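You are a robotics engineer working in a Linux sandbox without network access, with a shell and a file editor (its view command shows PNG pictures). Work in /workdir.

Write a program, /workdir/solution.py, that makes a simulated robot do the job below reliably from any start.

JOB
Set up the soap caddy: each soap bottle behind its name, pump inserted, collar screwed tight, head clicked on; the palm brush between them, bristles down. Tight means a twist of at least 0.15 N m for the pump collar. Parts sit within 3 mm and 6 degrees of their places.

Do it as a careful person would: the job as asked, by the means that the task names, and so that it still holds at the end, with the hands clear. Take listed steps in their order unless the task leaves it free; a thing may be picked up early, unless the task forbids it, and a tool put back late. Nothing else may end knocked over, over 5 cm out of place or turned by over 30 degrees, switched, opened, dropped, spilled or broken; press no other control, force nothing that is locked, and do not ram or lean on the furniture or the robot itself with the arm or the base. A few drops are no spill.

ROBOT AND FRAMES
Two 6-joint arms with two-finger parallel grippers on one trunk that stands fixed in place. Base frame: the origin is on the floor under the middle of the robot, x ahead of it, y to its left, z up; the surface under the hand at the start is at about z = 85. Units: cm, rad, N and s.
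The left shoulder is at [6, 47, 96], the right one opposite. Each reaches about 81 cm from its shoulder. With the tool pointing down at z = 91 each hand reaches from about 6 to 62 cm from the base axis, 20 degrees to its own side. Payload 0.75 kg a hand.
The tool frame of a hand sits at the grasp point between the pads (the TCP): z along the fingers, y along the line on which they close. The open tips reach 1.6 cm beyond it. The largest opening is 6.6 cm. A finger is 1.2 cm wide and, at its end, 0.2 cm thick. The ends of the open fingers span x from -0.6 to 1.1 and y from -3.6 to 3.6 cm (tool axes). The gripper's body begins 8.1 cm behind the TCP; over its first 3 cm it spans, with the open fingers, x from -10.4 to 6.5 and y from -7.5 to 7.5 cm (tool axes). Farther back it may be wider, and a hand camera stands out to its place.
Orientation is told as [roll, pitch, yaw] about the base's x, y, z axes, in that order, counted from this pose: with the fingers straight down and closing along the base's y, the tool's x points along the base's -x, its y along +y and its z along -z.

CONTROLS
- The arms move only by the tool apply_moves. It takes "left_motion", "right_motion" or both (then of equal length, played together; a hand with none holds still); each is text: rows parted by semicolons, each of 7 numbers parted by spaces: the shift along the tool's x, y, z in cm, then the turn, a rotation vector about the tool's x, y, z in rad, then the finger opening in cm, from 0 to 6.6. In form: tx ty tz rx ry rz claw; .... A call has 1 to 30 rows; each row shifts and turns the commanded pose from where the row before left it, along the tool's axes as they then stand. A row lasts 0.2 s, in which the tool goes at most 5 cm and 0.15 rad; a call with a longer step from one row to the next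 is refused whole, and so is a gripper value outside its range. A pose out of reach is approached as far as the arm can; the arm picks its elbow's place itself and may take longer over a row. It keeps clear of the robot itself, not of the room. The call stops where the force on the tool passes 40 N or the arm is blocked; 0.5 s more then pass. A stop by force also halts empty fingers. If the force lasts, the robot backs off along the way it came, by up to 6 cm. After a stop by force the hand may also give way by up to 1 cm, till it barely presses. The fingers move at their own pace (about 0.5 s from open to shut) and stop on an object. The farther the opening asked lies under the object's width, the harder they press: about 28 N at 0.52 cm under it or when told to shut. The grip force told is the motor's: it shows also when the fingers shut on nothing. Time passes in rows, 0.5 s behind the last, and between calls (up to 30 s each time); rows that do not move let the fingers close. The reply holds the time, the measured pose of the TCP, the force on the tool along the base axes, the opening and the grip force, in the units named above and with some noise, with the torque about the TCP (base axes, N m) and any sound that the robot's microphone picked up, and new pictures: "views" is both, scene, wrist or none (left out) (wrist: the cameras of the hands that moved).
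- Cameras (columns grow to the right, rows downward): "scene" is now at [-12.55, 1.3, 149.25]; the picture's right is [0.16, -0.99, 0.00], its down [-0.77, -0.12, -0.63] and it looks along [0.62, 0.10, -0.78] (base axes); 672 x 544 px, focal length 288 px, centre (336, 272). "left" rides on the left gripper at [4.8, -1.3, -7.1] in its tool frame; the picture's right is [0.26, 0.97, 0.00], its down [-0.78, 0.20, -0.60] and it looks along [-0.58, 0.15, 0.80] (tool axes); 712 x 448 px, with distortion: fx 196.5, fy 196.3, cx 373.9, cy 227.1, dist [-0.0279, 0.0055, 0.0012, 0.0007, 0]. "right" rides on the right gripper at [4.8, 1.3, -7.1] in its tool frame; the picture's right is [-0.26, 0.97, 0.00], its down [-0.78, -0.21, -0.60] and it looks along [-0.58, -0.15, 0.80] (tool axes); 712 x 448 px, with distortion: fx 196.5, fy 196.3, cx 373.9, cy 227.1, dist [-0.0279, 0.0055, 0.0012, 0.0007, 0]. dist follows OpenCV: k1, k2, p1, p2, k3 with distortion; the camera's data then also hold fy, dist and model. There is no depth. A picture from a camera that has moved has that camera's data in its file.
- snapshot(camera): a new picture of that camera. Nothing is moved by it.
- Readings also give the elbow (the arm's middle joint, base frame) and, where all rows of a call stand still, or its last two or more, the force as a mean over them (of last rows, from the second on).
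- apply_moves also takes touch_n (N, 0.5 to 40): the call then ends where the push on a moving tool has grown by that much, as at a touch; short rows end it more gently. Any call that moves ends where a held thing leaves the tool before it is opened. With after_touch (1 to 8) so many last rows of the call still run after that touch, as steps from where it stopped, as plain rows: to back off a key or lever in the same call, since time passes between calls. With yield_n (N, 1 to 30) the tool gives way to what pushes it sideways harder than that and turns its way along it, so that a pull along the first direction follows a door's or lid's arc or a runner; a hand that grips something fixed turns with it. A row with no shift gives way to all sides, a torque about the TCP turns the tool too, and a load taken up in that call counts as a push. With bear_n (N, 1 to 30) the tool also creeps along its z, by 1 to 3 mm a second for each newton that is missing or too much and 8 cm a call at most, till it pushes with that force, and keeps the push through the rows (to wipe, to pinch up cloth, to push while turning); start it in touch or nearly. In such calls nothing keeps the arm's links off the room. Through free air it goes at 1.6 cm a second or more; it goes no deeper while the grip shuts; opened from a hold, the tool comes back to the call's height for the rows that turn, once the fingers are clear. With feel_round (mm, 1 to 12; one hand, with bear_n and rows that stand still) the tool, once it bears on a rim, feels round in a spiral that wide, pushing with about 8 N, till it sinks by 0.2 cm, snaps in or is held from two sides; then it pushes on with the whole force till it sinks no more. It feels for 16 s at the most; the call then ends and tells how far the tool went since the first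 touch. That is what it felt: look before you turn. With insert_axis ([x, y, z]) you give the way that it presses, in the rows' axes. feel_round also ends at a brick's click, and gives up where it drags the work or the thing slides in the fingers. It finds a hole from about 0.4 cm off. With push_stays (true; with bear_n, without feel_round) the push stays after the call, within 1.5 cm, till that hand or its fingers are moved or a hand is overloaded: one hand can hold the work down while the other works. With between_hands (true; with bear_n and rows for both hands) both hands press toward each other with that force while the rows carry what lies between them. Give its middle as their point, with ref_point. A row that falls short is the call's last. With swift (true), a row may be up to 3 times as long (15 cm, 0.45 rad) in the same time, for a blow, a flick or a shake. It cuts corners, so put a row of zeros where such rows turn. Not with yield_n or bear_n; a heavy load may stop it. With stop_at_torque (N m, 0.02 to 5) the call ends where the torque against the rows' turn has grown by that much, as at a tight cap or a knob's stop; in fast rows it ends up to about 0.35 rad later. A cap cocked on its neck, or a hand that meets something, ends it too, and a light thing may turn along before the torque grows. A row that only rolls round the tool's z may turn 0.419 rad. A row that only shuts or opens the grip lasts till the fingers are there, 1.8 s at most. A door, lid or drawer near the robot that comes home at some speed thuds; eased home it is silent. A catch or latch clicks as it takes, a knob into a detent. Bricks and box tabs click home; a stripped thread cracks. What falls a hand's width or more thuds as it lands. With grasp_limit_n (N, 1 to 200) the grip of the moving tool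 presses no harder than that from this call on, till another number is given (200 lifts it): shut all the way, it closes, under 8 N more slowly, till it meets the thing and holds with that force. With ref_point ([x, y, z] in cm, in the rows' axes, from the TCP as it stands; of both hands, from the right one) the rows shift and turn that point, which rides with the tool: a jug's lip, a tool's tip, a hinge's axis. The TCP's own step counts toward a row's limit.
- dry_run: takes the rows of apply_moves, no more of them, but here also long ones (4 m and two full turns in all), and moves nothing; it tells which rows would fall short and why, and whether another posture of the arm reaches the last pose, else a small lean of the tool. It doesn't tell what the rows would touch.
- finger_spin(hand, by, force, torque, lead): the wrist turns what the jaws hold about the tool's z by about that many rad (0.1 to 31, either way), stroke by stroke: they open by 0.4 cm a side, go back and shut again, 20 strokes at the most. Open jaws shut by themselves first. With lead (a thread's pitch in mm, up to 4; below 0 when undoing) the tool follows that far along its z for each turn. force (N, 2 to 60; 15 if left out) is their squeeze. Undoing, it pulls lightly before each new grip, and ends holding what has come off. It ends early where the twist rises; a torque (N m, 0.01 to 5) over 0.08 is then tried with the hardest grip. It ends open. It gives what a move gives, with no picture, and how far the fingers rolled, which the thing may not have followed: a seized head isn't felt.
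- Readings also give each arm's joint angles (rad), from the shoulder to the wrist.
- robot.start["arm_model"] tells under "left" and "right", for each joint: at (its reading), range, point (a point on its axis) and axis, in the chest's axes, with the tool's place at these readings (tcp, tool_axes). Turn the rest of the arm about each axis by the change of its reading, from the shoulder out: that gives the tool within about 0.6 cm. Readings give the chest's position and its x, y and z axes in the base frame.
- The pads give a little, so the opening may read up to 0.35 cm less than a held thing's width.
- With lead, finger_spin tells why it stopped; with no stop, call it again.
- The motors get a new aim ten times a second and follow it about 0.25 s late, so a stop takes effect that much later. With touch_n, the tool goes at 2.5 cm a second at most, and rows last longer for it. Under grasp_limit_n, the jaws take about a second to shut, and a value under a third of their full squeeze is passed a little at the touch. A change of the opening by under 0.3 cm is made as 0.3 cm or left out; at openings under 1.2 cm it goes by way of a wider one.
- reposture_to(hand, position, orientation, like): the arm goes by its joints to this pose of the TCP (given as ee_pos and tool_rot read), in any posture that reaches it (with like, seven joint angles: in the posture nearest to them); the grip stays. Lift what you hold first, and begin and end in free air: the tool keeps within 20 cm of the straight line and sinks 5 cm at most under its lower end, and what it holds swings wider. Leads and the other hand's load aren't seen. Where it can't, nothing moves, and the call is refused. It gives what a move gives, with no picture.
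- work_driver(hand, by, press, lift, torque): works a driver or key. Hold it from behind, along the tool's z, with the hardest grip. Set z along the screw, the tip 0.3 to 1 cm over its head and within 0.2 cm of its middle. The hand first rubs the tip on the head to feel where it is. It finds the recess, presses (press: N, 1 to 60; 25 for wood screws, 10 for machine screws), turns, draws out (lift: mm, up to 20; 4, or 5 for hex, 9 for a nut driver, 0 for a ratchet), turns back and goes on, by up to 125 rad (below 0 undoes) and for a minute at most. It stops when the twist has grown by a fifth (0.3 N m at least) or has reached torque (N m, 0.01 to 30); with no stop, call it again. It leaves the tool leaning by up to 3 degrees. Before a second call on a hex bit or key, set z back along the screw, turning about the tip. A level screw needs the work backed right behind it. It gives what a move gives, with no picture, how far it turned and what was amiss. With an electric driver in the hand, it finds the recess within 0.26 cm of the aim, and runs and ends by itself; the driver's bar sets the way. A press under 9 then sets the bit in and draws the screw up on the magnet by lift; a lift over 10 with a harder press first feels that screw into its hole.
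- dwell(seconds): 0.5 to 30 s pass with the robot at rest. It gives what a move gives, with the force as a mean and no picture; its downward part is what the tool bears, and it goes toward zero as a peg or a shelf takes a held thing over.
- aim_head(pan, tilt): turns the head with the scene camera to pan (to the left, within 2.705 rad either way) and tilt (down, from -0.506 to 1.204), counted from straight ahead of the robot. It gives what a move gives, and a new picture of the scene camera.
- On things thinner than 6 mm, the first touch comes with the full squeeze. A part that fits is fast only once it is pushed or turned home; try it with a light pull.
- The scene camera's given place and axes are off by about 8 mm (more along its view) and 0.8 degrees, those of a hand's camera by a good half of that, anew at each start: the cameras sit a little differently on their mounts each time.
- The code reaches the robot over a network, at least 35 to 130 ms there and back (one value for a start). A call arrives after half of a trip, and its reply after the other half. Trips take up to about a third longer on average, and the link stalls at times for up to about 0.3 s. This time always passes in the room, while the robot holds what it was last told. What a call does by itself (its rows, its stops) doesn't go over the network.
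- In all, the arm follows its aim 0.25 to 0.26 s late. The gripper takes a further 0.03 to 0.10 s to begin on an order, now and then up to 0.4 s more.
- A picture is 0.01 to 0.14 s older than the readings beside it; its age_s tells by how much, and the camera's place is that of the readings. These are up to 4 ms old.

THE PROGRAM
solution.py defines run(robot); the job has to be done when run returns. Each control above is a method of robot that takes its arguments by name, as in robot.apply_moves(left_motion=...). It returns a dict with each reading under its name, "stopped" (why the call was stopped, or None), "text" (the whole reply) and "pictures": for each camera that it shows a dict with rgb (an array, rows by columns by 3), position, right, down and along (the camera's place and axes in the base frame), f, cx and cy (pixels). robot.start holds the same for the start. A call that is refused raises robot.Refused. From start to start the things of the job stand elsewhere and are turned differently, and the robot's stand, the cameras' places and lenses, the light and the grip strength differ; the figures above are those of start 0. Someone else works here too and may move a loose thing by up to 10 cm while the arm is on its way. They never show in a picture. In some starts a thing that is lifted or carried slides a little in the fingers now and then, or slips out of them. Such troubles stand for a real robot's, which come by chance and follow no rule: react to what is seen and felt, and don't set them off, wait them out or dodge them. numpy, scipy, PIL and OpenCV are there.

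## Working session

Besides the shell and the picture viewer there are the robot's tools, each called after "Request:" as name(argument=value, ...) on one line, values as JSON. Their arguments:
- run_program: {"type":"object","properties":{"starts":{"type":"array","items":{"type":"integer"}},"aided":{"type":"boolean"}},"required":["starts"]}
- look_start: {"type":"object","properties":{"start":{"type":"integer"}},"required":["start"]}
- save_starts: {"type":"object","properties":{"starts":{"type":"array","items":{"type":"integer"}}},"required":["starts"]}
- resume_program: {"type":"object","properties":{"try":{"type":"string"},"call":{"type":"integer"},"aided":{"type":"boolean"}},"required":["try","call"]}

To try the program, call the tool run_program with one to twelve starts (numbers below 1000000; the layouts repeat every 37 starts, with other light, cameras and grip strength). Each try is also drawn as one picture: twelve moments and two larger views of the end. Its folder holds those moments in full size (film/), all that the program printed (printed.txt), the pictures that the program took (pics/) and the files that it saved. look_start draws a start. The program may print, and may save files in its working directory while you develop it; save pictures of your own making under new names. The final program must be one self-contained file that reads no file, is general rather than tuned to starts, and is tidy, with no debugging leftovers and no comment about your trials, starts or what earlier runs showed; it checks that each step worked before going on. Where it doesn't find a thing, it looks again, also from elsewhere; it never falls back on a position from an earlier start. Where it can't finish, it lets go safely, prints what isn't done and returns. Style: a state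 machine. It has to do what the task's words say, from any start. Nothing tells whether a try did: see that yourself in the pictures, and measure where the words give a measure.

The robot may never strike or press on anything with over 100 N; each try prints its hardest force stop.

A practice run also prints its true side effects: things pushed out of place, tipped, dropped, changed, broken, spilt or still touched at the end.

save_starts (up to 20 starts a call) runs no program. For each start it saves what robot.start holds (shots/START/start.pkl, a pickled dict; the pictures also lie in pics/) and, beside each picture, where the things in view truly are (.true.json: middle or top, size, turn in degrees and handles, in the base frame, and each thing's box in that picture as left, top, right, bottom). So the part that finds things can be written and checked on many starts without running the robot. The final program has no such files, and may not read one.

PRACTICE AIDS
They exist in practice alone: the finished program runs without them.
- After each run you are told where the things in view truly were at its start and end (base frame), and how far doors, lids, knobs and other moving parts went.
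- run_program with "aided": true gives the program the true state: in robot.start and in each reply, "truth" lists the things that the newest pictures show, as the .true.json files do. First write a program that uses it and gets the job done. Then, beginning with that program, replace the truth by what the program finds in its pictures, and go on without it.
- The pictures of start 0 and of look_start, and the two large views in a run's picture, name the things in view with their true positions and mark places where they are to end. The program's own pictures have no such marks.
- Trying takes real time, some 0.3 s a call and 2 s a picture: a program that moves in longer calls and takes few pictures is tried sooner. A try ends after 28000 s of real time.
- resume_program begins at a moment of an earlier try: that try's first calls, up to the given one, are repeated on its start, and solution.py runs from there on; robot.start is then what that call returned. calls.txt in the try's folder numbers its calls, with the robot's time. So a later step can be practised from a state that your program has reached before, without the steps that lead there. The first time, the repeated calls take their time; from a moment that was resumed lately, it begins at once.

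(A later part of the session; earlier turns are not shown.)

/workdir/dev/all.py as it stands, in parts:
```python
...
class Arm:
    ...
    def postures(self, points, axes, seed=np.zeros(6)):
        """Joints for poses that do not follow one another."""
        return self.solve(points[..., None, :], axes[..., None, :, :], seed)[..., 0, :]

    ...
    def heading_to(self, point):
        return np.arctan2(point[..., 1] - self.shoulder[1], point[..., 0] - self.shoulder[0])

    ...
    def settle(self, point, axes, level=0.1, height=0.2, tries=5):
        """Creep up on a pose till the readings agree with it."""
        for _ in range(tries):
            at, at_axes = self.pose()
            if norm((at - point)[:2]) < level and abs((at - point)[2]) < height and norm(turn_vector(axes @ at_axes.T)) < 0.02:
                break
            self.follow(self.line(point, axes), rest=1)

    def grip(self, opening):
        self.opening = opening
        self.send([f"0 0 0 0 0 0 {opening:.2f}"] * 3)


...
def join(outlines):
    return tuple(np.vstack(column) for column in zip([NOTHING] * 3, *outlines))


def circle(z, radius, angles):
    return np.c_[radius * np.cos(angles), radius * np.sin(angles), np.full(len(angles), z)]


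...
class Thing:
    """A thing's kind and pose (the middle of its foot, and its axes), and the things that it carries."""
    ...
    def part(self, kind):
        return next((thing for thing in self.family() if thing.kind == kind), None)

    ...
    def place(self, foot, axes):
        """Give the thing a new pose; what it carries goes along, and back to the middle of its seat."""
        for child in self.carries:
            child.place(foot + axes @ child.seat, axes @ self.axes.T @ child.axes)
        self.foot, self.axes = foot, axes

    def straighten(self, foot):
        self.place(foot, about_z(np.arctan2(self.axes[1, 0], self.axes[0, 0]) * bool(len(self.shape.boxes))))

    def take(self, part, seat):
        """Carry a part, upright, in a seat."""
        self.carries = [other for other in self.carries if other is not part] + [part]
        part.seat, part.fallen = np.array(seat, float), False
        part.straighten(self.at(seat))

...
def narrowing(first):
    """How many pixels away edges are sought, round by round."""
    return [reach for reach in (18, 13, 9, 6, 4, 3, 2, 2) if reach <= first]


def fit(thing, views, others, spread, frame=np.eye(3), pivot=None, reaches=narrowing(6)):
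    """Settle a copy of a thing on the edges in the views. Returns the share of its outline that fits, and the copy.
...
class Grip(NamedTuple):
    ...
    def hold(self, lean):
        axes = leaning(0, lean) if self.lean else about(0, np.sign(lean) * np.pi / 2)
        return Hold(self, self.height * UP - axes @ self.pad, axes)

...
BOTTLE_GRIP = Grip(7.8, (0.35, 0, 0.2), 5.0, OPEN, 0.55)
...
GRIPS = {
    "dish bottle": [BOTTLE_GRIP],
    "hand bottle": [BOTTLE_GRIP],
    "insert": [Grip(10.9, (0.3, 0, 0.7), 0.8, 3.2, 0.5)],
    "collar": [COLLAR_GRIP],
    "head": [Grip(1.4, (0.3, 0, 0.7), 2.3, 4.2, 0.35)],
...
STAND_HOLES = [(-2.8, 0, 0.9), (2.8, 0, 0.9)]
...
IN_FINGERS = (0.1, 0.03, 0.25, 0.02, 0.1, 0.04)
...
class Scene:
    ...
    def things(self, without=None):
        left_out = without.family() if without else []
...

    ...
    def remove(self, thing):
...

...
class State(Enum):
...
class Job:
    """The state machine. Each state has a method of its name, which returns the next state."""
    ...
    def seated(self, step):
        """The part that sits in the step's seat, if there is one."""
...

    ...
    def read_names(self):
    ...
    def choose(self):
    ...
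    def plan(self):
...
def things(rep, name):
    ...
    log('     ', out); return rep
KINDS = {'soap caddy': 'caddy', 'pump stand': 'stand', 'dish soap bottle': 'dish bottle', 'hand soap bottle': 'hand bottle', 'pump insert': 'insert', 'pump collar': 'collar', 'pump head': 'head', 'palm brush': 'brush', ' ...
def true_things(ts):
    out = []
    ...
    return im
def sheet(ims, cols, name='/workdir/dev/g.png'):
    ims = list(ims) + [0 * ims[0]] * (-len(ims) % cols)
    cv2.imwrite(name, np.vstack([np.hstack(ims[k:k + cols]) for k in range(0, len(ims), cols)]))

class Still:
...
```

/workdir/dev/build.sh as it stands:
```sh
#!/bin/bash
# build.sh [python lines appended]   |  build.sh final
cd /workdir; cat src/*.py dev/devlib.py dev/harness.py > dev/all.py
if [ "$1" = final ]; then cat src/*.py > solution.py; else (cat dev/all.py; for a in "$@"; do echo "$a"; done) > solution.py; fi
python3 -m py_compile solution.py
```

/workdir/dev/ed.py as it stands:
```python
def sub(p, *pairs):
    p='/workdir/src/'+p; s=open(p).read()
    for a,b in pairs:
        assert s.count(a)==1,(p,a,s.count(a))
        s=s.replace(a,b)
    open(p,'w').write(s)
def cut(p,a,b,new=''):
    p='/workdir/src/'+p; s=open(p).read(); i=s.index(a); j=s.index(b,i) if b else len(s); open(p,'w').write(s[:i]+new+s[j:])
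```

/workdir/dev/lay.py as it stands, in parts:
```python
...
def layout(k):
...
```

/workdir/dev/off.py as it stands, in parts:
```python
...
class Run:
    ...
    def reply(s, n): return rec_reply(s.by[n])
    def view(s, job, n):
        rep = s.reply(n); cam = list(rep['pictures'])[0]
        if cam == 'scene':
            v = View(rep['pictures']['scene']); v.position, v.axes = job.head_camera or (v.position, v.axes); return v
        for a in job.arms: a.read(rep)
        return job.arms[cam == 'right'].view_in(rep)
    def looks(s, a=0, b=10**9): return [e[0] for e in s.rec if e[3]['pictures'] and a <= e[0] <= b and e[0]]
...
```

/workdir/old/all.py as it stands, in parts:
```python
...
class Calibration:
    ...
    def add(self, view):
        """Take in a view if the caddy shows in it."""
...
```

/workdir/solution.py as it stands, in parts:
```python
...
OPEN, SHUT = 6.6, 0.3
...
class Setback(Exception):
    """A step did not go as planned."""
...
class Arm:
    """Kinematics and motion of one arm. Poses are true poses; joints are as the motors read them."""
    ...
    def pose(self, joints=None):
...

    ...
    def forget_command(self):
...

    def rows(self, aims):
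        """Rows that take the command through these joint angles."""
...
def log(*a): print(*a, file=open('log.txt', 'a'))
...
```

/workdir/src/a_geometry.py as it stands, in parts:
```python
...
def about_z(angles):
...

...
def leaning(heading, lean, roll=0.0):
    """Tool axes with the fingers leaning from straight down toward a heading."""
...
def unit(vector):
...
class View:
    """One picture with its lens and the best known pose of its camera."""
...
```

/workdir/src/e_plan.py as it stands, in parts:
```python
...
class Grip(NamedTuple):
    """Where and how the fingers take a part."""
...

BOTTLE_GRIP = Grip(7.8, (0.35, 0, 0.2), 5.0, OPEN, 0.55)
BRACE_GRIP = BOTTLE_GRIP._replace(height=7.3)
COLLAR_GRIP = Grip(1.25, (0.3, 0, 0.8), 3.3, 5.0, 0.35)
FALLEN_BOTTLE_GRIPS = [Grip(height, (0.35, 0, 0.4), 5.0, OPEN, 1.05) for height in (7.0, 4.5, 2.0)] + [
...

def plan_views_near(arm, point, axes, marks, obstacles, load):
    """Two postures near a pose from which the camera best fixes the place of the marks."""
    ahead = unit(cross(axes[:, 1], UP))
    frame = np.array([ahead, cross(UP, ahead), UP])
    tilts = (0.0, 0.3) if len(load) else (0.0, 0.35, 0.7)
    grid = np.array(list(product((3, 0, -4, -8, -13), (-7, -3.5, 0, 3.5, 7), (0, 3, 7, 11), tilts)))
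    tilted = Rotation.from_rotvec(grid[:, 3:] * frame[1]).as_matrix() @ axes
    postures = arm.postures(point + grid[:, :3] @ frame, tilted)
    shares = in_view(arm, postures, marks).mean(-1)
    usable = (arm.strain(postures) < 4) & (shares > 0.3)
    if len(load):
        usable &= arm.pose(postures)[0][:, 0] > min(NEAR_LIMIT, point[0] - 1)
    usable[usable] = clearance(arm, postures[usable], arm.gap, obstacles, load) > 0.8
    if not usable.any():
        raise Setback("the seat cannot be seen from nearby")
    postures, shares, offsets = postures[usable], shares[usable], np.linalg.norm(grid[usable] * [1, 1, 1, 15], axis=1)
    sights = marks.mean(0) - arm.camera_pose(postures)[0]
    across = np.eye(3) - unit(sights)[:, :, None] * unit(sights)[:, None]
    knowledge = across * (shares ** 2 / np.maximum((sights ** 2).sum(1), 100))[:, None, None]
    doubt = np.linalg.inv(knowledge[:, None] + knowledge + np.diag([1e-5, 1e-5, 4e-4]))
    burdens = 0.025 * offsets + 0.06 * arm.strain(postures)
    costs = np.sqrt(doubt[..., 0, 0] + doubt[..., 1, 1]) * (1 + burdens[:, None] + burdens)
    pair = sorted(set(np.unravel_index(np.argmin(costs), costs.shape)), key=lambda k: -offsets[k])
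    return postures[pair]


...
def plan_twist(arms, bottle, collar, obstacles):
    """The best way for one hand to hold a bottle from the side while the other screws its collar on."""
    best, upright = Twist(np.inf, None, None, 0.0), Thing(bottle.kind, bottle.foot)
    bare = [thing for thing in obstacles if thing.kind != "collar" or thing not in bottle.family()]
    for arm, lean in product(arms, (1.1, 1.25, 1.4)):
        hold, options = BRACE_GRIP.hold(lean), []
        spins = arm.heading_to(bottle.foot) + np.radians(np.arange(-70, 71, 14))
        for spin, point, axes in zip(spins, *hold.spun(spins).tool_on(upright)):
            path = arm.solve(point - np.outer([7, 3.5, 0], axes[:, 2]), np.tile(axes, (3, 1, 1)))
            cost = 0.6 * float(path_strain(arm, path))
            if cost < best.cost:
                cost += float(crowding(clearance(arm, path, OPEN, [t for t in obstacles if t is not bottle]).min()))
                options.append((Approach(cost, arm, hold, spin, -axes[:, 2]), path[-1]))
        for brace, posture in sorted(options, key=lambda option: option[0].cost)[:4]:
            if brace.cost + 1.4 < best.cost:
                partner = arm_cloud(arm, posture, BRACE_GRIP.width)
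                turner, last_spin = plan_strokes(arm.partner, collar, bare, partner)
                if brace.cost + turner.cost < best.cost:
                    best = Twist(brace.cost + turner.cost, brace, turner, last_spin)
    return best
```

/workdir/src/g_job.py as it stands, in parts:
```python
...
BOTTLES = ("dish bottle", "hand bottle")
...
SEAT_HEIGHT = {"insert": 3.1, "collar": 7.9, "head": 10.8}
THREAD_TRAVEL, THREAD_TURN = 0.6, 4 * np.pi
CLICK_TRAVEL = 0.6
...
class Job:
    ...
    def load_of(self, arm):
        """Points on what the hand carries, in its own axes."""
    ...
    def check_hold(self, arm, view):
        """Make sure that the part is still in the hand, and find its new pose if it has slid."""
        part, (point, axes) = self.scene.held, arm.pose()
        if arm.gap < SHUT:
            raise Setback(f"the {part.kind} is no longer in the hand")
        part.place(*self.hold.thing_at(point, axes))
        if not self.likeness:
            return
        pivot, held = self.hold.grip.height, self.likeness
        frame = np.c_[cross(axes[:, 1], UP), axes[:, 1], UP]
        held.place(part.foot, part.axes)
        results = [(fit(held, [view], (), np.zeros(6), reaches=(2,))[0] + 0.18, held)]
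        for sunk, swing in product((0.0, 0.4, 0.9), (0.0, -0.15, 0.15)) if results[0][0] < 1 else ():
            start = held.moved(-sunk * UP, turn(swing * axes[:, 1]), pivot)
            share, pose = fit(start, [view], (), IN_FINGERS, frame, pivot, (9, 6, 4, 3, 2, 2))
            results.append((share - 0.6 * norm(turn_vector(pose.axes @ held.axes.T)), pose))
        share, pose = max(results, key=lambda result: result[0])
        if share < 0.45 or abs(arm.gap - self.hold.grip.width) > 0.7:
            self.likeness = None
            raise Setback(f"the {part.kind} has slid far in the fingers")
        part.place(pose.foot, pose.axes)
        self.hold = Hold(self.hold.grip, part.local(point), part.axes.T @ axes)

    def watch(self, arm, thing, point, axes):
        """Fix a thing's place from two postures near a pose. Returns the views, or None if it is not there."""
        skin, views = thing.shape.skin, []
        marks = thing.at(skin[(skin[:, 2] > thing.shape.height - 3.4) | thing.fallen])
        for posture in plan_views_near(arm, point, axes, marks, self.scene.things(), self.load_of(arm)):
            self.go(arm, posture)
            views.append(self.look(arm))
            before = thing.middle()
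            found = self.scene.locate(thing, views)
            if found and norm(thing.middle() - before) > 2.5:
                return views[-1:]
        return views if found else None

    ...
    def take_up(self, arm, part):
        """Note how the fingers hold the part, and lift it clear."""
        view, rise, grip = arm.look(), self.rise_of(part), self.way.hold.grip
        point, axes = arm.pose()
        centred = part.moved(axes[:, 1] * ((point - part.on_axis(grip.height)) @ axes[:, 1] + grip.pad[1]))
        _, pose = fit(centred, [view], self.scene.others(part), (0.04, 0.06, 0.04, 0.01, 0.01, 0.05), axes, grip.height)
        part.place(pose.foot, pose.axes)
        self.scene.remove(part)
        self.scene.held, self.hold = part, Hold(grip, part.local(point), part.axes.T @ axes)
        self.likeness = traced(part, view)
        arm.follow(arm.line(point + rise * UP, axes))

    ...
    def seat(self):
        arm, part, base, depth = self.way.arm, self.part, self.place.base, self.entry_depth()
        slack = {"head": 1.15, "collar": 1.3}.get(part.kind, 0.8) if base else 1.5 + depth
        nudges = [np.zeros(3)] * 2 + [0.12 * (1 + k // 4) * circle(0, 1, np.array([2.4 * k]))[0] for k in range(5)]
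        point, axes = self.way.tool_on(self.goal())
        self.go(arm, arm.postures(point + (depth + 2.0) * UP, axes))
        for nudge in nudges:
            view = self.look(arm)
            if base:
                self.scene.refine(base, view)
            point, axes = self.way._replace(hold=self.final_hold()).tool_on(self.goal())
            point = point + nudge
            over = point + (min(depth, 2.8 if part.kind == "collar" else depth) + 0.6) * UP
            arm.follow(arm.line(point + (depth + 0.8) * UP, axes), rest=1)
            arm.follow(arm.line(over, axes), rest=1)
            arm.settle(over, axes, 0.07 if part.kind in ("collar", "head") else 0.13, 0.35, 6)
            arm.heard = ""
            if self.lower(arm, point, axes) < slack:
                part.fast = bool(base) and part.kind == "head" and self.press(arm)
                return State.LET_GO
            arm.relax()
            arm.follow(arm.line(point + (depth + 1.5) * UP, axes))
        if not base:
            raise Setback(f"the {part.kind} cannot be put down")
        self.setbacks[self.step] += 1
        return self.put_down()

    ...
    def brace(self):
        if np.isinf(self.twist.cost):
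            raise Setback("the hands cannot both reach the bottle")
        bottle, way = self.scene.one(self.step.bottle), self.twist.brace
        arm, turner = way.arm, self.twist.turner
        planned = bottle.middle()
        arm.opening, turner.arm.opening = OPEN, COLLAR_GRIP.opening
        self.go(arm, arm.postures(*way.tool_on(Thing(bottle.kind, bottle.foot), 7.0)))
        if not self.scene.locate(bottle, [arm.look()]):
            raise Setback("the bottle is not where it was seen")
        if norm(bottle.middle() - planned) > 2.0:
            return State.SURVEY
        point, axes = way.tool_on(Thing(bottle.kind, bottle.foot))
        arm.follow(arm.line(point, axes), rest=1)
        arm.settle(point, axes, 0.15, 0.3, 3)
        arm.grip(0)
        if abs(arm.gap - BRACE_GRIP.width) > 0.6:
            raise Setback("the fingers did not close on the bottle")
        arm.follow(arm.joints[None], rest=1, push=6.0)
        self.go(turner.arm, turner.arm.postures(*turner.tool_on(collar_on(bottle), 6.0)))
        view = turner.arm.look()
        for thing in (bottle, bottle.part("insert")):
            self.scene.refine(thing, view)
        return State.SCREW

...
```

```bash
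cd /workdir && cat > /tmp/e.py <<'EOF'
import sys; sys.path.insert(0,'/workdir/dev')
from ed import *
sub('e_plan.py',('''def plan_views_near(arm, point, axes, marks, obstacles, load):
    """Two postures near a pose from which the camera best fixes the place of the marks."""''',
'''def plan_views_near(arm, point, axes, tilts, marks, obstacles, load):
    """Two postures near a pose, tilted by one of the tilts, from which the camera best fixes the place of the marks."""'''),
('''    tilts = (0.0, 0.3) if len(load) else (0.0, 0.35, 0.7)
''',''))
sub('g_job.py',('''        for posture in plan_views_near(arm, point, axes, marks, self.scene.things(), self.load_of(arm)):
''','''        tilts = (0.0, 0.3) if self.scene.held and self.part.kind in BOTTLES else (0.0, 0.33, 0.66)
        for posture in plan_views_near(arm, point, axes, tilts, marks, self.scene.things(), self.load_of(arm)):
'''),
('''        slack = {"head": 1.15, "collar": 1.3}.get(part.kind, 0.8) if base else 1.5 + depth
        nudges = [np.zeros(3)] * 2 + [0.12 * (1 + k // 4) * circle(0, 1, np.array([2.4 * k]))[0] for k in range(5)]
''','''        precision, slack = SEATING.get(part.kind, LOOSE_FIT) if base else (0.2, 1.5 + depth)
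        nudges = np.r_[0, 0, [1.7] * 4, 3.0, 3.0][:, None] * precision * circle(0, 1, 2.4 * np.arange(8))
'''),
('''            arm.settle(over, axes, 0.07 if part.kind in ("collar", "head") else 0.13, 0.35, 6)''','''            arm.settle(over, axes, precision, 0.35, 6)'''),
('''THREAD_TRAVEL, THREAD_TURN''','''# How nearly a part has to be over its seat, and how far above its place it may stop and still be in it.
SEATING, LOOSE_FIT = {"collar": (0.07, 1.3), "head": (0.07, 1.15)}, (0.13, 0.8)
THREAD_TRAVEL, THREAD_TURN'''),
('''(0.04, 0.06, 0.04, 0.01, 0.01, 0.05), axes, grip.height)''','''(0.04, 0.06, 0.04, 0.01, 0.01, 0.05), axes, grip.height, narrowing(9))'''),
('''fit(start, [view], (), IN_FINGERS, frame, pivot, (9, 6, 4, 3, 2, 2))''','''fit(start, [view], (), IN_FINGERS, frame, pivot, narrowing(9))'''),
)
EOF
python3 /tmp/e.py; grep -n "left the tool" -r runs/02[5-7]*/log.txt | cut -c1-260; for f in runs/027_start19 runs/027_start25; do n=$(grep -n "left the tool" $f/log.txt | head -1 | cut -d: -f1); sed -n "$((n-6)),$((n+3))p" $f/log.txt | cut -c1-150; done; grep -n "no clear route" -B4 -A2 runs/027_start25/log.txt | cut -c1-200; awk 'length>120' src/*.py | wc -l
```

```text
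runs/026_start11/log.txt:62:SETBACK stopped in row 3 (right hand): the held thing left the tool; the commanded pose is now the measured one
runs/027_start14/log.txt:721:  SETBACK stopped in row 3 (left hand): the held thing left the tool; the commanded pose is now the measured one ['carry:1874', 'watch:1595', 'go:1525', 'travel:399', 'new:2202', 'follow:391', 'send:358', 'call:337', 'note:333']
runs/027_start25/log.txt:68:  SETBACK stopped in row 10 (right hand): the held thing left the tool; the commanded pose is now the measured one ['pick:1815', 'take_up:1864', 'new:2202', 'follow:391', 'send:358', 'call:337', 'note:333']
  [78] locate True 2 stand:5.4,4.3,0.7 y1 insert:4.8,4.5,0.4
  [81]    fit 0.8 3 stand:5.3,5.0,0.7 y1
  [81]    fit 0.78 3 insert:4.8,4.5,0.3
  [81] locate True 3 stand:5.3,5.0,0.7 y1 insert:4.8,4.5,0.3
  [83] grip right 0 0.94
  [84]    fit 0.96 1 insert:4.1,5.3,0.6
  SETBACK stopped in row 10 (right hand): the held thing left the tool; the commanded pose is now the measured one ['pick:1815', 'take_up:1864', 'new:
[85] RECOVER seat the insert of the hand bottle t=175.9 cpu=20
  [87] grip right 2.5 2.5
[88] SURVEY seat the insert of the hand bottle t=179.7 cpu=20
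275-  [272] locate True 3 dish bottle:1.1,4.7,1.1
276-  [274] grip left 0 5.04
277-  [275]    fit 0.64 1 dish bottle:1.0,4.9,0.8
278-[276] CARRY seat the dish bottle t=548.4 cpu=71
279:  SETBACK there is no clear route ['carry:1874', 'watch:1595', 'go:1525', 'plan_route:1084']
280-[276] RECOVER seat the dish bottle t=548.4 cpu=72
281-[276] SURVEY seat the dish bottle t=548.4 cpu=72
54sed: invalid option -- '6'
Usage: sed [OPTION]... {script-only-if-no-other-script} [input-file]...

  -n, --quiet, --silent
                 suppress automatic printing of pattern space
      --debug
                 annotate program execution
  -e script, --expression=script
                 add the script to the commands to be executed
  -f script-file, --file=script-file
                 add the contents of script-file to the commands to be executed
  --follow-symlinks
                 follow symlinks when processing in place
  -i[SUFFIX], --in-place[=SUFFIX]
                 edit files in place (makes backup if SUFFIX supplied)
  -l N, --line-length=N
                 specify the desired line-wrap length for the 'l' command
  --posix
                 disable all GNU extensions.
  -E, -r, --regexp-extended
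                 use extended regular expressions in the script
                 (for portability use POSIX -E).
  -s, --separate
                 consider files as separate rather than as a single,
                 continuous long stream.
      --sandbox
                 operate in sandbox mode (disable e/r/w commands).
  -u, --unbuffered
                 load minimal amounts of data from the input files and flush
                 the output buffers more often
  -z, --null-data
                 separate lines by NUL characters
      --help     display this help and exit
      --version  output version information and exit

If no -e, --expression, -f, or --file option is given, then the first
non-option argument is taken as the sed script to interpret.  All
remaining arguments are names of input files; if no input files are
specified, then the standard input is read.

GNU sed home page: <https://www.gnu.org/software/sed/>.
General help using GNU software: <https://www.gnu.org/gethelp/>.
```

```bash
cd /workdir && grep SETBACK runs/027_start19/log.txt runs/027_start25/log.txt runs/027_start20/log.txt | cut -c1-200; sed -n 279,300p runs/027_start25/log.txt | grep -v '   fit' | cut -c1-130; grep -E "SETBACK|LET_GO|SEEK|lower" runs/027_start19/log.txt | head -20 | cut -c1-130
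```

```text
runs/027_start19/log.txt:  SETBACK the dish bottle does not sit in its place ['let_go:1936']
runs/027_start25/log.txt:  SETBACK stopped in row 10 (right hand): the held thing left the tool; the commanded pose is now the measured one ['pick:1815', 'take_up:1864', 'new:2202', 'follow:391', 'sen
runs/027_start25/log.txt:  SETBACK there is no clear route ['carry:1874', 'watch:1595', 'go:1525', 'plan_route:1084']
runs/027_start25/log.txt:  SETBACK the head is not where it was seen ['pick:1813', 'grasp:1827', 'lose_sight_of:1852']
  SETBACK there is no clear route ['carry:1874', 'watch:1595', 'go:1525', 'plan_route:1084']
[276] RECOVER seat the dish bottle t=548.4 cpu=72
[276] SURVEY seat the dish bottle t=548.4 cpu=72
  [277] stock caddy:2.7,4.6,0.9 y0 hand bottle:2.9,3.9,2.0 insert:1.9,3.1,1.3 collar:2.9,3.1,1.3 stand:5.0,5.2,0.7 y0 insert:4.7,5
[277] CARRY seat the dish bottle t=None cpu=72
  [280] hold 5.04 0.64 dish bottle:3.2,5.2,11.8 t18 tilt 17.9
  [280] locate True 1 caddy:2.9,6.2,1.0 y1
[280] SEAT seat the dish bottle t=557.9 cpu=73
  [282] hold 5.04 0.64 dish bottle:3.9,4.9,0.3 tilt 0.4
  [282] refine caddy:3.1,6.4,1.0 y1
  [290] lower 0.01 xy [ 0.26  -0.197] F [-2.4  0.9  8.7]
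[290] LET_GO seat the dish bottle t=570.8 cpu=73
  [292] grip left 6.6 6.6
  [295] inspect [ 0.67 -0.16] dish bottle:2.5,5.7,1.0
[295] SURVEY seat the dish bottle t=576.5 cpu=73
  [297] stock caddy:3.1,6.4,1.0 y1 hand bottle:2.6,5.7,2.2 insert:1.6,4.8,1.4 collar:2.5,4.8,1.4 dish bottle:2.5,5.7,1.0 stand:5.0
[297] CHOOSE seat the dish bottle t=None cpu=73
  [73] lower -0.45 xy [ 0.098 -0.428] F [ 0.  -0.4  3.2]
[73] LET_GO seat the dish bottle t=151.6 cpu=18
  SETBACK the dish bottle does not sit in its place ['let_go:1936']
[80] SEEK seat the dish bottle t=None cpu=19
  [121] lower 0.16 xy [ 0.317 -0.044] F [ 0.  -1.1  8.6]
[121] LET_GO seat the dish bottle t=267.8 cpu=45
[128] SEEK seat the dish bottle t=None cpu=45
  [171] lower -0.02 xy [ 0.123 -0.171] F [-3.4  3.6 12.3]
[171] LET_GO seat the dish bottle t=383.4 cpu=67
  [214] lower -0.01 xy [ 0.22  -0.223] F [-0.2 -0.6  9.4]
[214] LET_GO seat the insert of the dish bottle t=444.8 cpu=70
  [247] lower 0.08 xy [ 0.186 -0.112] F [ 1.  -0.5  9.6]
[247] LET_GO seat the collar of the dish bottle t=489.8 cpu=73
  [358] lower -0.0 xy [ 0.234 -0.135] F [-3.7  4.1  8.1]
[358] LET_GO seat the hand bottle t=690.8 cpu=77
  [400] lower -0.02 xy [0.327 0.052] F [1.9 1.5 8.4]
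[400] LET_GO seat the insert of the hand bottle t=745.8 cpu=80
  [434] lower 0.53 xy [ 0.306 -0.379] F [ 0.3 -1.5  8.4]
[434] LET_GO seat the collar of the hand bottle t=797.1 cpu=83
  [529] lower 0.66 xy [ 0.113 -0.118] F [ 2.5 -0.3  4.5]
```

```bash
cd /workdir && n=$(grep -n SETBACK runs/027_start19/log.txt | head -1 | cut -d: -f1); sed -n "1,$((n+3))p" runs/027_start19/log.txt | tail -42 | cut -c1-150; cd dev; cat > x8.py <<'EOF'
from off import *
r=Run(27,19); ims=[]
for n in r.looks(55,78):
    rep=r.reply(n); cam=list(rep['pictures'])[0]; im=rep['pictures'][cam]['rgb'][...,::-1]
    print(n,cam,[(t['centre'],t.get('tilt')) for t in rep['truth'] if 'dish soap' in t['name']])
    if cam!='scene': ims.append(cv2.resize(im,None,fx=.55,fy=.55))
sheet(ims,3)
EOF
python3 x8.py
```

```text
[45] PLAN seat the dish bottle t=None cpu=17
[45] PICK seat the dish bottle t=None cpu=17
  [47]    fit 1.0 1 dish bottle:6.5,-4.6,0.8
  [47] locate True 1 dish bottle:6.5,-4.6,0.8
  [49]    fit 0.95 2 dish bottle:6.4,-4.3,0.6
  [49] locate True 2 dish bottle:6.4,-4.3,0.6
  [52]    fit 0.91 3 dish bottle:6.4,-4.3,0.6
  [52] locate True 3 dish bottle:6.4,-4.3,0.6
  [54] grip left 0 5.05
  [55]    fit 0.82 1 dish bottle:6.5,-4.0,0.9
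[56] CARRY seat the dish bottle t=130.3 cpu=17
  [58]    fit 0.02 1 dish bottle:26.4,-26.5,22.7 t50
  [58]    fit 0.08 1 dish bottle:22.0,-23.1,24.6 t50
  [58]    fit 0.03 1 dish bottle:25.9,-26.2,22.8 t50
  [58]    fit 0.2 1 dish bottle:20.3,-21.5,29.4 t50
  [58]    fit 0.09 1 dish bottle:21.3,-22.7,21.9 t50
  [58]    fit 0.01 1 dish bottle:26.6,-26.7,19.0 t50
  [58]    fit 0.24 1 dish bottle:19.6,-20.9,26.3 t50
  [58]    fit 0.09 1 dish bottle:20.0,-21.6,17.5 t50
  [58]    fit 0.02 1 dish bottle:26.2,-26.4,14.0 t50
  [58]    fit 0.26 1 dish bottle:19.3,-20.9,22.3 t50
  [58] hold 4.24 0.26 dish bottle:19.3,-20.9,22.3 t50 tilt 26.8
  [58]    fit 0.95 1 caddy:4.6,-4.9,0.5 y-0
  [58] locate True 1 caddy:4.6,-4.9,0.5 y-0
  [60]    fit 0.23 1 dish bottle:20.1,-21.1,20.5 t50
  [60] hold 4.24 0.26 dish bottle:20.2,-21.1,20.5 t50 tilt 25.3
  [60]    fit 0.95 2 caddy:4.4,-4.9,0.7 y-0
  [60] locate True 2 caddy:4.4,-4.9,0.7 y-0
[60] SEAT seat the dish bottle t=135.7 cpu=18
  [62]    fit 0.23 1 dish bottle:19.7,-21.0,21.7 t50
  [62] hold 4.24 0.26 dish bottle:19.7,-21.0,21.6 t50 tilt 25.3
  [62]    fit 0.98 1 caddy:4.2,-4.7,0.7 y-0
  [62] refine caddy:4.2,-4.7,0.7 y-0
  [73] lower -0.45 xy [ 0.098 -0.428] F [ 0.  -0.4  3.2]
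[73] LET_GO seat the dish bottle t=151.6 cpu=18
  [75] grip left 6.6 6.58
  [77]    fit 0.0 1 dish bottle:74.8,-19.9,18.7 t78
  [78] inspect [0. 0.] dish bottle:74.8,-19.9,18.7 t78
  SETBACK the dish bottle does not sit in its place ['let_go:1936']
[78] RECOVER seat the dish bottle t=157.5 cpu=18
[78] SURVEY seat the dish bottle t=157.5 cpu=18
  [80] stock caddy:4.2,-4.7,0.7 y-0 stand:3.6,-3.3,0.0 y-3 insert:2.6,-4.5,0.0 insert:4.6,-2.0,0.0 hand bottle:0.1,-8.9,0.0 brush:8.9,-4.0,0.0 collar:
55 left [([40.3, 40.1, 90.8], 0)]
58 left [([45.1, 12.5, 93.3], 50)]
60 left [([48.0, 15.8, 94.3], 50)]
62 left [([45.1, 16.9, 94.4], 50)]
77 left [([40.4, 16.6, 88.7], 78)]
```

View /workdir/dev/g.png

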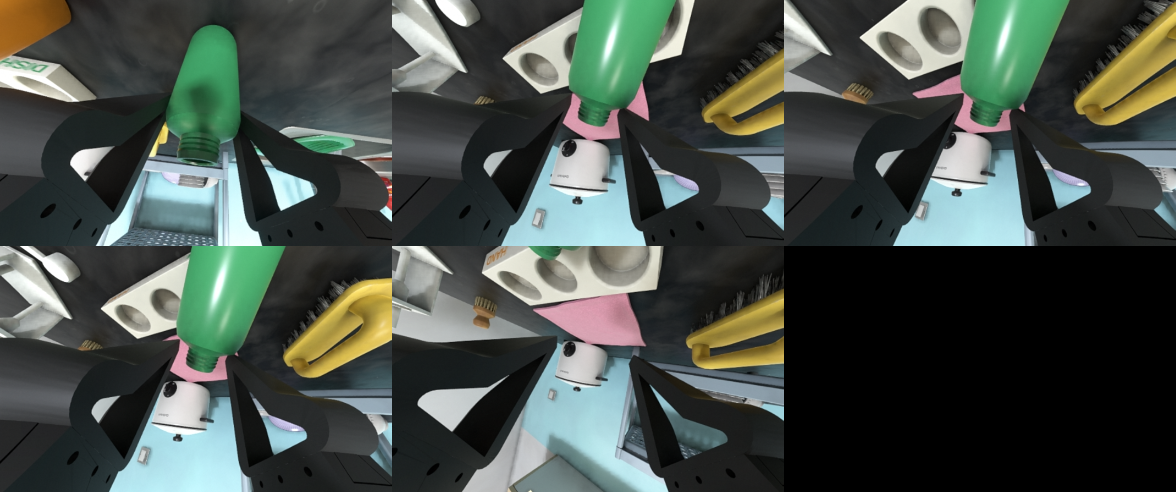

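```bash
cd /workdir && bash dev/build.sh && cd dev && cat lay.py && cat > x9.py <<'EOF'
# offline dry planning of the whole job from the true layouts
from off import *
from lay import layout
from multiprocessing import Pool
def world(k):
    W=true_things(layout(k)); ins=[t for t in W if t.kind=='insert']; W=[t for t in W if t.kind!='insert']
    if not any(t.kind=='stand' for t in W):
        d=unit(ins[0].foot-ins[1].foot); W.append(Thing('stand',np.r_[(ins[0].foot+ins[1].foot)[:2]/2,85],about_z(np.arctan2(d[1],d[0]))))
    st=[t for t in W if t.kind=='stand'][0]
    for h in STAND_HOLES: st.take(Thing('insert',h),h)
    return W
def make(k):
    st=pickle.load(open(f'../shots/{k}/start.pkl','rb')); j=Job(Still(st))
    for a in j.arms:
        p=np.array([33,42*a.side,116.]); a.joints=a.postures(p,leaning(a.heading_to(p),.3))
    j.scene.loose=world(k); j.overview=View(st['pictures']['scene']); cad=j.scene.one('caddy')
    j.name_views=[None]; old=A.name_evidence; A.name_evidence=lambda *a:-1.0; j.read_names(); A.name_evidence=old
    return j
def one(k):
    j=make(k); out=f'{k:2d} '; t0=time.time(); total=0
    for _ in range(24):
        try:
            st=j.choose()
            if st is State.FINISH: break
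            if st is State.PLAN: st=j.plan()
        except Setback as e: out+=f'XXX {e}'; break
        if st is State.BRACE:
            j.seated(j.step).fast=True; out+=f'T{j.twist.cost:.0f} '; continue
        p,w=j.part,j.way; j.scene.remove(p); p.set_aside=p.kind!=j.step.kind; p.fast=p.kind=='head' and bool(j.place.base)
        if j.place.base: j.place.base.take(p,j.place.point)
        else: p.straighten(j.place.point); j.scene.loose.append(p)
        if 'bottle' in p.kind or w.cost>6 or not j.place.base: out+=f"{p.kind[:2]}{'*'*(not j.place.base or p.set_aside)}{w.arm.name[0].upper()}{np.arccos(-w.hold.axes[2,2]):.1f}/{w.cost:.0f} "
        total+=w.cost
    return out+'sum %.0f'%total
if __name__=='__main__':
    if len(sys.argv)>1:
        g=BOTTLE_GRIP._replace(height=float(sys.argv[1])); GRIPS['dish bottle']=GRIPS['hand bottle']=[g]
    print('\n'.join(Pool(2).map(one,[int(a) for a in sys.argv[2:]] or range(37))))
EOF
time python3 x9.py 7.8 > /tmp/a.txt; python3 x9.py 6.6 > /tmp/b.txt; paste -d'|' <(cut -c1-95 /tmp/a.txt) <(cut -c4-95 /tmp/b.txt) | column -t -s'|'
```

```text
import json,glob,numpy as np
def layout(k):
    seen=[]
    for f in sorted(glob.glob(f'/workdir/shots/{k}/pics/*.true.json')):
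        for t in json.load(open(f))['things']:
            if not any(s['name']==t['name'] and np.allclose(s['centre'],t['centre'],atol=.3) for s in seen): seen.append(t)
    return seen
if __name__=='__main__':
    ext={}
    for k in range(37):
        T=layout(k); sb=[t for t in T if 'scrub' in t['name']]; out=f'{k} n={len(T)} '
        for t in T: ext.setdefault(t['name'],[]).append(t['centre'])
        if sb:
            s=sb[0]; c,a=np.array(s['centre'][:2]),np.radians(s['yaw']); R=np.array([[np.cos(a),-np.sin(a)],[np.sin(a),np.cos(a)]])
            ds=[(np.linalg.norm(np.maximum(np.abs((np.array(t['centre'][:2])-c)@R)-np.array(s['size'][:2])/2,0)),t['name']) for t in T if t is not s and 'cloth' not in t['name']]
            d=min(ds)
            if d[0]<9: print(out,s['centre'][:2],s['yaw'],'%.1f %s'%d)
        if k in (5,7,25): print(k,[(t['centre'],t['yaw']) for t in T if 'caddy' in t['name']])
    for n,v in ext.items(): print(n,len(v),np.min(v,0),np.max(v,0))
real	2m27.250s
user	4m41.739s
sys	0m0.270s
bash: column: command not found
```

```bash
cd /workdir; paste -d'|' <(cut -c1-95 /tmp/a.txt) <(cut -c4-95 /tmp/b.txt)
```

```text
 0 diL0.5/0 T5 haL1.2/3 co*L0.3/1 T10 sum 14|diL0.5/0 T5 haL1.2/3 co*L0.3/1 T10 sum 14
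 1 diL0.5/0 T5 haL0.5/0 T7 sum 9|diL0.5/0 T5 haL0.5/0 T7 sum 9
 2 diL0.5/0 T5 haL0.8/2 T6 sum 11|diL0.5/0 T5 haL0.8/2 T6 sum 11
 3 diL0.5/0 T6 haL0.6/1 T5 sum 13|diL0.5/0 T6 haL0.6/1 T5 sum 13
 4 diL0.5/0 T5 haL0.8/1 T6 sum 10|diL0.5/0 T5 haL0.8/1 T6 sum 10
 5 haL0.5/0 T7 diL0.6/1 T9 sum 16|haL0.5/0 T7 diL0.6/1 T9 sum 15
 6 diL0.5/0 di*L0.5/1 T3 diL0.5/1 haL0.6/0 ha*L0.6/0 T3 haL0.6/0 sum 14|diL0.3/0 di*L0.8/2 T3 diL0.8/2 haL0.6/1 ha*L0.8/2 T3 haL0.8/2 sum 19
 7 haL0.5/1 T5 diL0.5/0 T6 sum 10|haL0.5/1 T5 diL0.5/0 T6 sum 10
 8 diL0.5/0 T6 haL0.5/0 T8 sum 9|diL0.5/0 T6 haL0.5/0 T8 sum 9
 9 diL0.5/0 T5 haL1.2/2 T7 sum 12|diL0.5/0 T5 haL1.2/2 T7 sum 12
10 diL0.5/0 T5 haL0.6/1 T6 sum 11|diL0.3/0 T5 haL0.6/1 T6 sum 11
11 diL0.5/0 T5 haL0.6/1 T6 sum 10|diL0.5/0 T5 haL0.6/1 T6 sum 10
12 diL0.5/0 T6 haL0.5/0 T3 br*R0.6/0 sum 10|diL0.5/0 T6 haL0.5/0 T3 br*R0.6/0 sum 10
13 diL0.5/0 T6 haL0.6/0 T9 sum 11|diL0.5/0 T6 haL0.6/1 T9 sum 11
14 diL0.6/0 T8 haL1.1/3 ha*R0.6/0 T3 haR0.6/0 sum 19|diL0.6/1 T8 haL1.1/3 ha*R0.8/2 T3 haR0.8/2 sum 22
15 diL0.5/0 T4 haL0.5/0 T8 sum 10|diL0.5/0 T4 haL0.5/0 T8 sum 10
16 diL0.5/0 T6 haL0.6/0 T6 sum 13|diL0.5/0 T6 haL0.6/0 T6 sum 13
17 diL0.5/0 di*L0.5/1 T3 diL0.5/1 haL0.5/0 T7 sum 12|diL0.5/0 di*L0.8/2 T3 diL0.8/2 haL0.5/0 T7 sum 14
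18 diL0.5/0 di*L0.6/0 T3 diL0.6/0 haL0.6/0 T9 sum 13|diL0.5/0 di*L1.2/1 T3 diL1.2/1 haL0.5/0 T9 sum 15
19 diL0.5/0 T6 haL0.5/0 T3 heR0.8/7 sum 15|diL0.5/0 T6 haL0.5/0 T3 heR0.8/7 sum 15
20 diL0.5/0 T6 haL0.5/0 T7 sum 8|diL0.5/0 T6 haL0.5/0 T7 sum 8
21 diL0.5/0 T6 haL0.8/1 T5 sum 12|diL0.5/0 T6 haL0.6/1 T5 sum 12
22 diL0.5/0 di*L0.6/1 T4 diL0.6/1 haL0.5/0 T4 sum 12|diL0.5/0 di*L0.8/2 T4 diL0.8/2 haL0.5/0 T4 sum 14
23 diL0.5/0 T4 haL0.6/1 T3 sum 11|diL0.5/0 T4 haL0.5/0 T3 sum 11
24 diL0.5/0 T5 haL0.6/1 T5 sum 9|diL0.5/0 T5 haL0.6/1 T5 sum 9
25 haL0.5/0 T5 diL0.6/1 T4 sum 10|haL0.5/0 T5 diL0.6/1 T4 sum 10
26 diL0.5/0 T5 haL0.8/1 T6 he*R0.0/3 sum 15|diL0.5/0 T5 haL0.8/1 T6 he*R0.0/3 sum 15
27 diL0.5/0 T5 haL0.8/1 T4 sum 9|diL0.5/0 T5 haL0.8/1 T4 sum 9
28 diL0.5/0 T6 haL1.1/2 ha*L1.1/2 T4 haL1.1/2 sum 18|diL0.5/0 T6 haL1.1/2 ha*L1.1/2 T4 haL1.1/2 sum 18
29 diL0.5/0 T4 haL0.8/1 T6 sum 10|diL0.5/0 T4 haL0.6/1 T6 sum 9
30 diL0.5/0 di*L0.6/1 T3 diL0.6/1 haL0.5/0 ha*L0.6/0 T3 haL0.6/0 sum 11|diL0.5/0 di*L0.8/2 T3 diL0.8/2 haL0.5/0 ha*L0.8/2 T3 haL0.8/2 sum 16
31 diL0.5/0 T6 haL0.5/0 T8 sum 9|diL0.5/0 T6 haL0.5/0 T8 sum 9
32 diL0.5/0 T4 haL0.6/1 T7 sum 11|diL0.5/0 T4 haL0.6/1 T7 sum 11
33 diL0.5/0 T6 haL0.8/1 T6 sum 10|diL0.5/0 T6 haL0.8/1 T6 sum 10
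34 diL0.5/0 T5 haL0.5/0 T7 sum 10|diL0.5/0 T5 haL0.5/0 T7 sum 10
35 diL0.5/0 di*L0.6/0 T4 diL0.6/0 haL0.5/0 T10 sum 10|diL0.5/0 di*L0.8/1 T4 diL0.8/1 haL0.5/0 T10 sum 12
36 diL0.5/0 T5 haL0.8/2 T6 sum 10|diL0.5/0 T5 haL0.8/2 T6 sum 10
```

```bash
cd /workdir && cat > /tmp/e.py <<'EOF'
import sys; sys.path.insert(0,'/workdir/dev')
from ed import *
sub('e_plan.py',('''BOTTLE_GRIP = Grip(7.8, (0.35, 0, 0.2), 5.0, OPEN, 0.55)
BRACE_GRIP = BOTTLE_GRIP._replace(height=7.3)
''','''BOTTLE_GRIP = Grip(7.2, (0.35, 0, 0.2), 5.0, OPEN, 0.55)
'''),('hold, options = BRACE_GRIP.hold(lean), []','hold, options = BOTTLE_GRIP.hold(lean), []'),('posture, BRACE_GRIP.width)','posture, BOTTLE_GRIP.width)'))
sub('g_job.py',('arm.gap - BRACE_GRIP.width','arm.gap - BOTTLE_GRIP.width'))
EOF
python3 /tmp/e.py
cat > dev/inject.py <<'EOF'
# dev only: let go of a carried part now and then, to exercise the recovery
_call, _take_up, INJ = Arm.call, Job.take_up, dict(count=0, at=None, left=None, job=None)
def _tu(job, arm, part):
    if INJ['at'] is None:
        INJ['rng'] = np.random.default_rng(int(abs(job.arms[0].given_mount[0][0]) * 1e7 + abs(job.robot.start['left_ee_pos'][0]) * 100 + SEED) % 100003)
        INJ['at'] = list(INJ['rng'].choice(9, DROPS, replace=False)); INJ['done'] = set()
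    key = job.step
    if key not in INJ['done'] and part.kind == key.kind:
        INJ['done'].add(key); INJ['left'] = int(INJ['rng'].integers(4, 26)) + 4 * (part.kind == 'insert') if INJ['count'] in INJ['at'] else None; INJ['count'] += 1
    INJ['job'] = job; _take_up(job, arm, part)
def _c(arm, rows, **o):
    job = INJ['job']
    if INJ['left'] is not None and job.scene.held and arm is job.way.arm and arm.opening == 0:
        if INJ['left'] < len(rows) and len(rows) > 1:
            k, INJ['left'] = INJ['left'], None
            _call(arm, rows[:k] + [r.rsplit(' ', 1)[0] + ' %.1f' % min(6.6, arm.gap + 1.5) for r in rows[k:k + 2]])
            _call(arm, ['0 0 0 0 0 0 0'] * 3); arm.forget_command()
            log('  INDUCED DROP', job.scene.held.kind, arm.pose()[0].round(1), arm.gap); raise Setback('the held thing left the tool (test)')
        INJ['left'] = max(0, INJ['left'] - len(rows))
    elif job and not job.scene.held: INJ['left'] = None
    return _call(arm, rows, **o)
Arm.call, Job.take_up = _c, _tu
EOF
bash dev/build.sh "$(cat dev/inject.py)" "DROPS, SEED = 2, 0" "STOP = lambda job, st: sum(job.setbacks.values()) >= 22" && tail -3 solution.py
```

```text
Arm.call, Job.take_up = _c, _tu
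DROPS, SEED = 2, 0
STOP = lambda job, st: sum(job.setbacks.values()) >= 22
```

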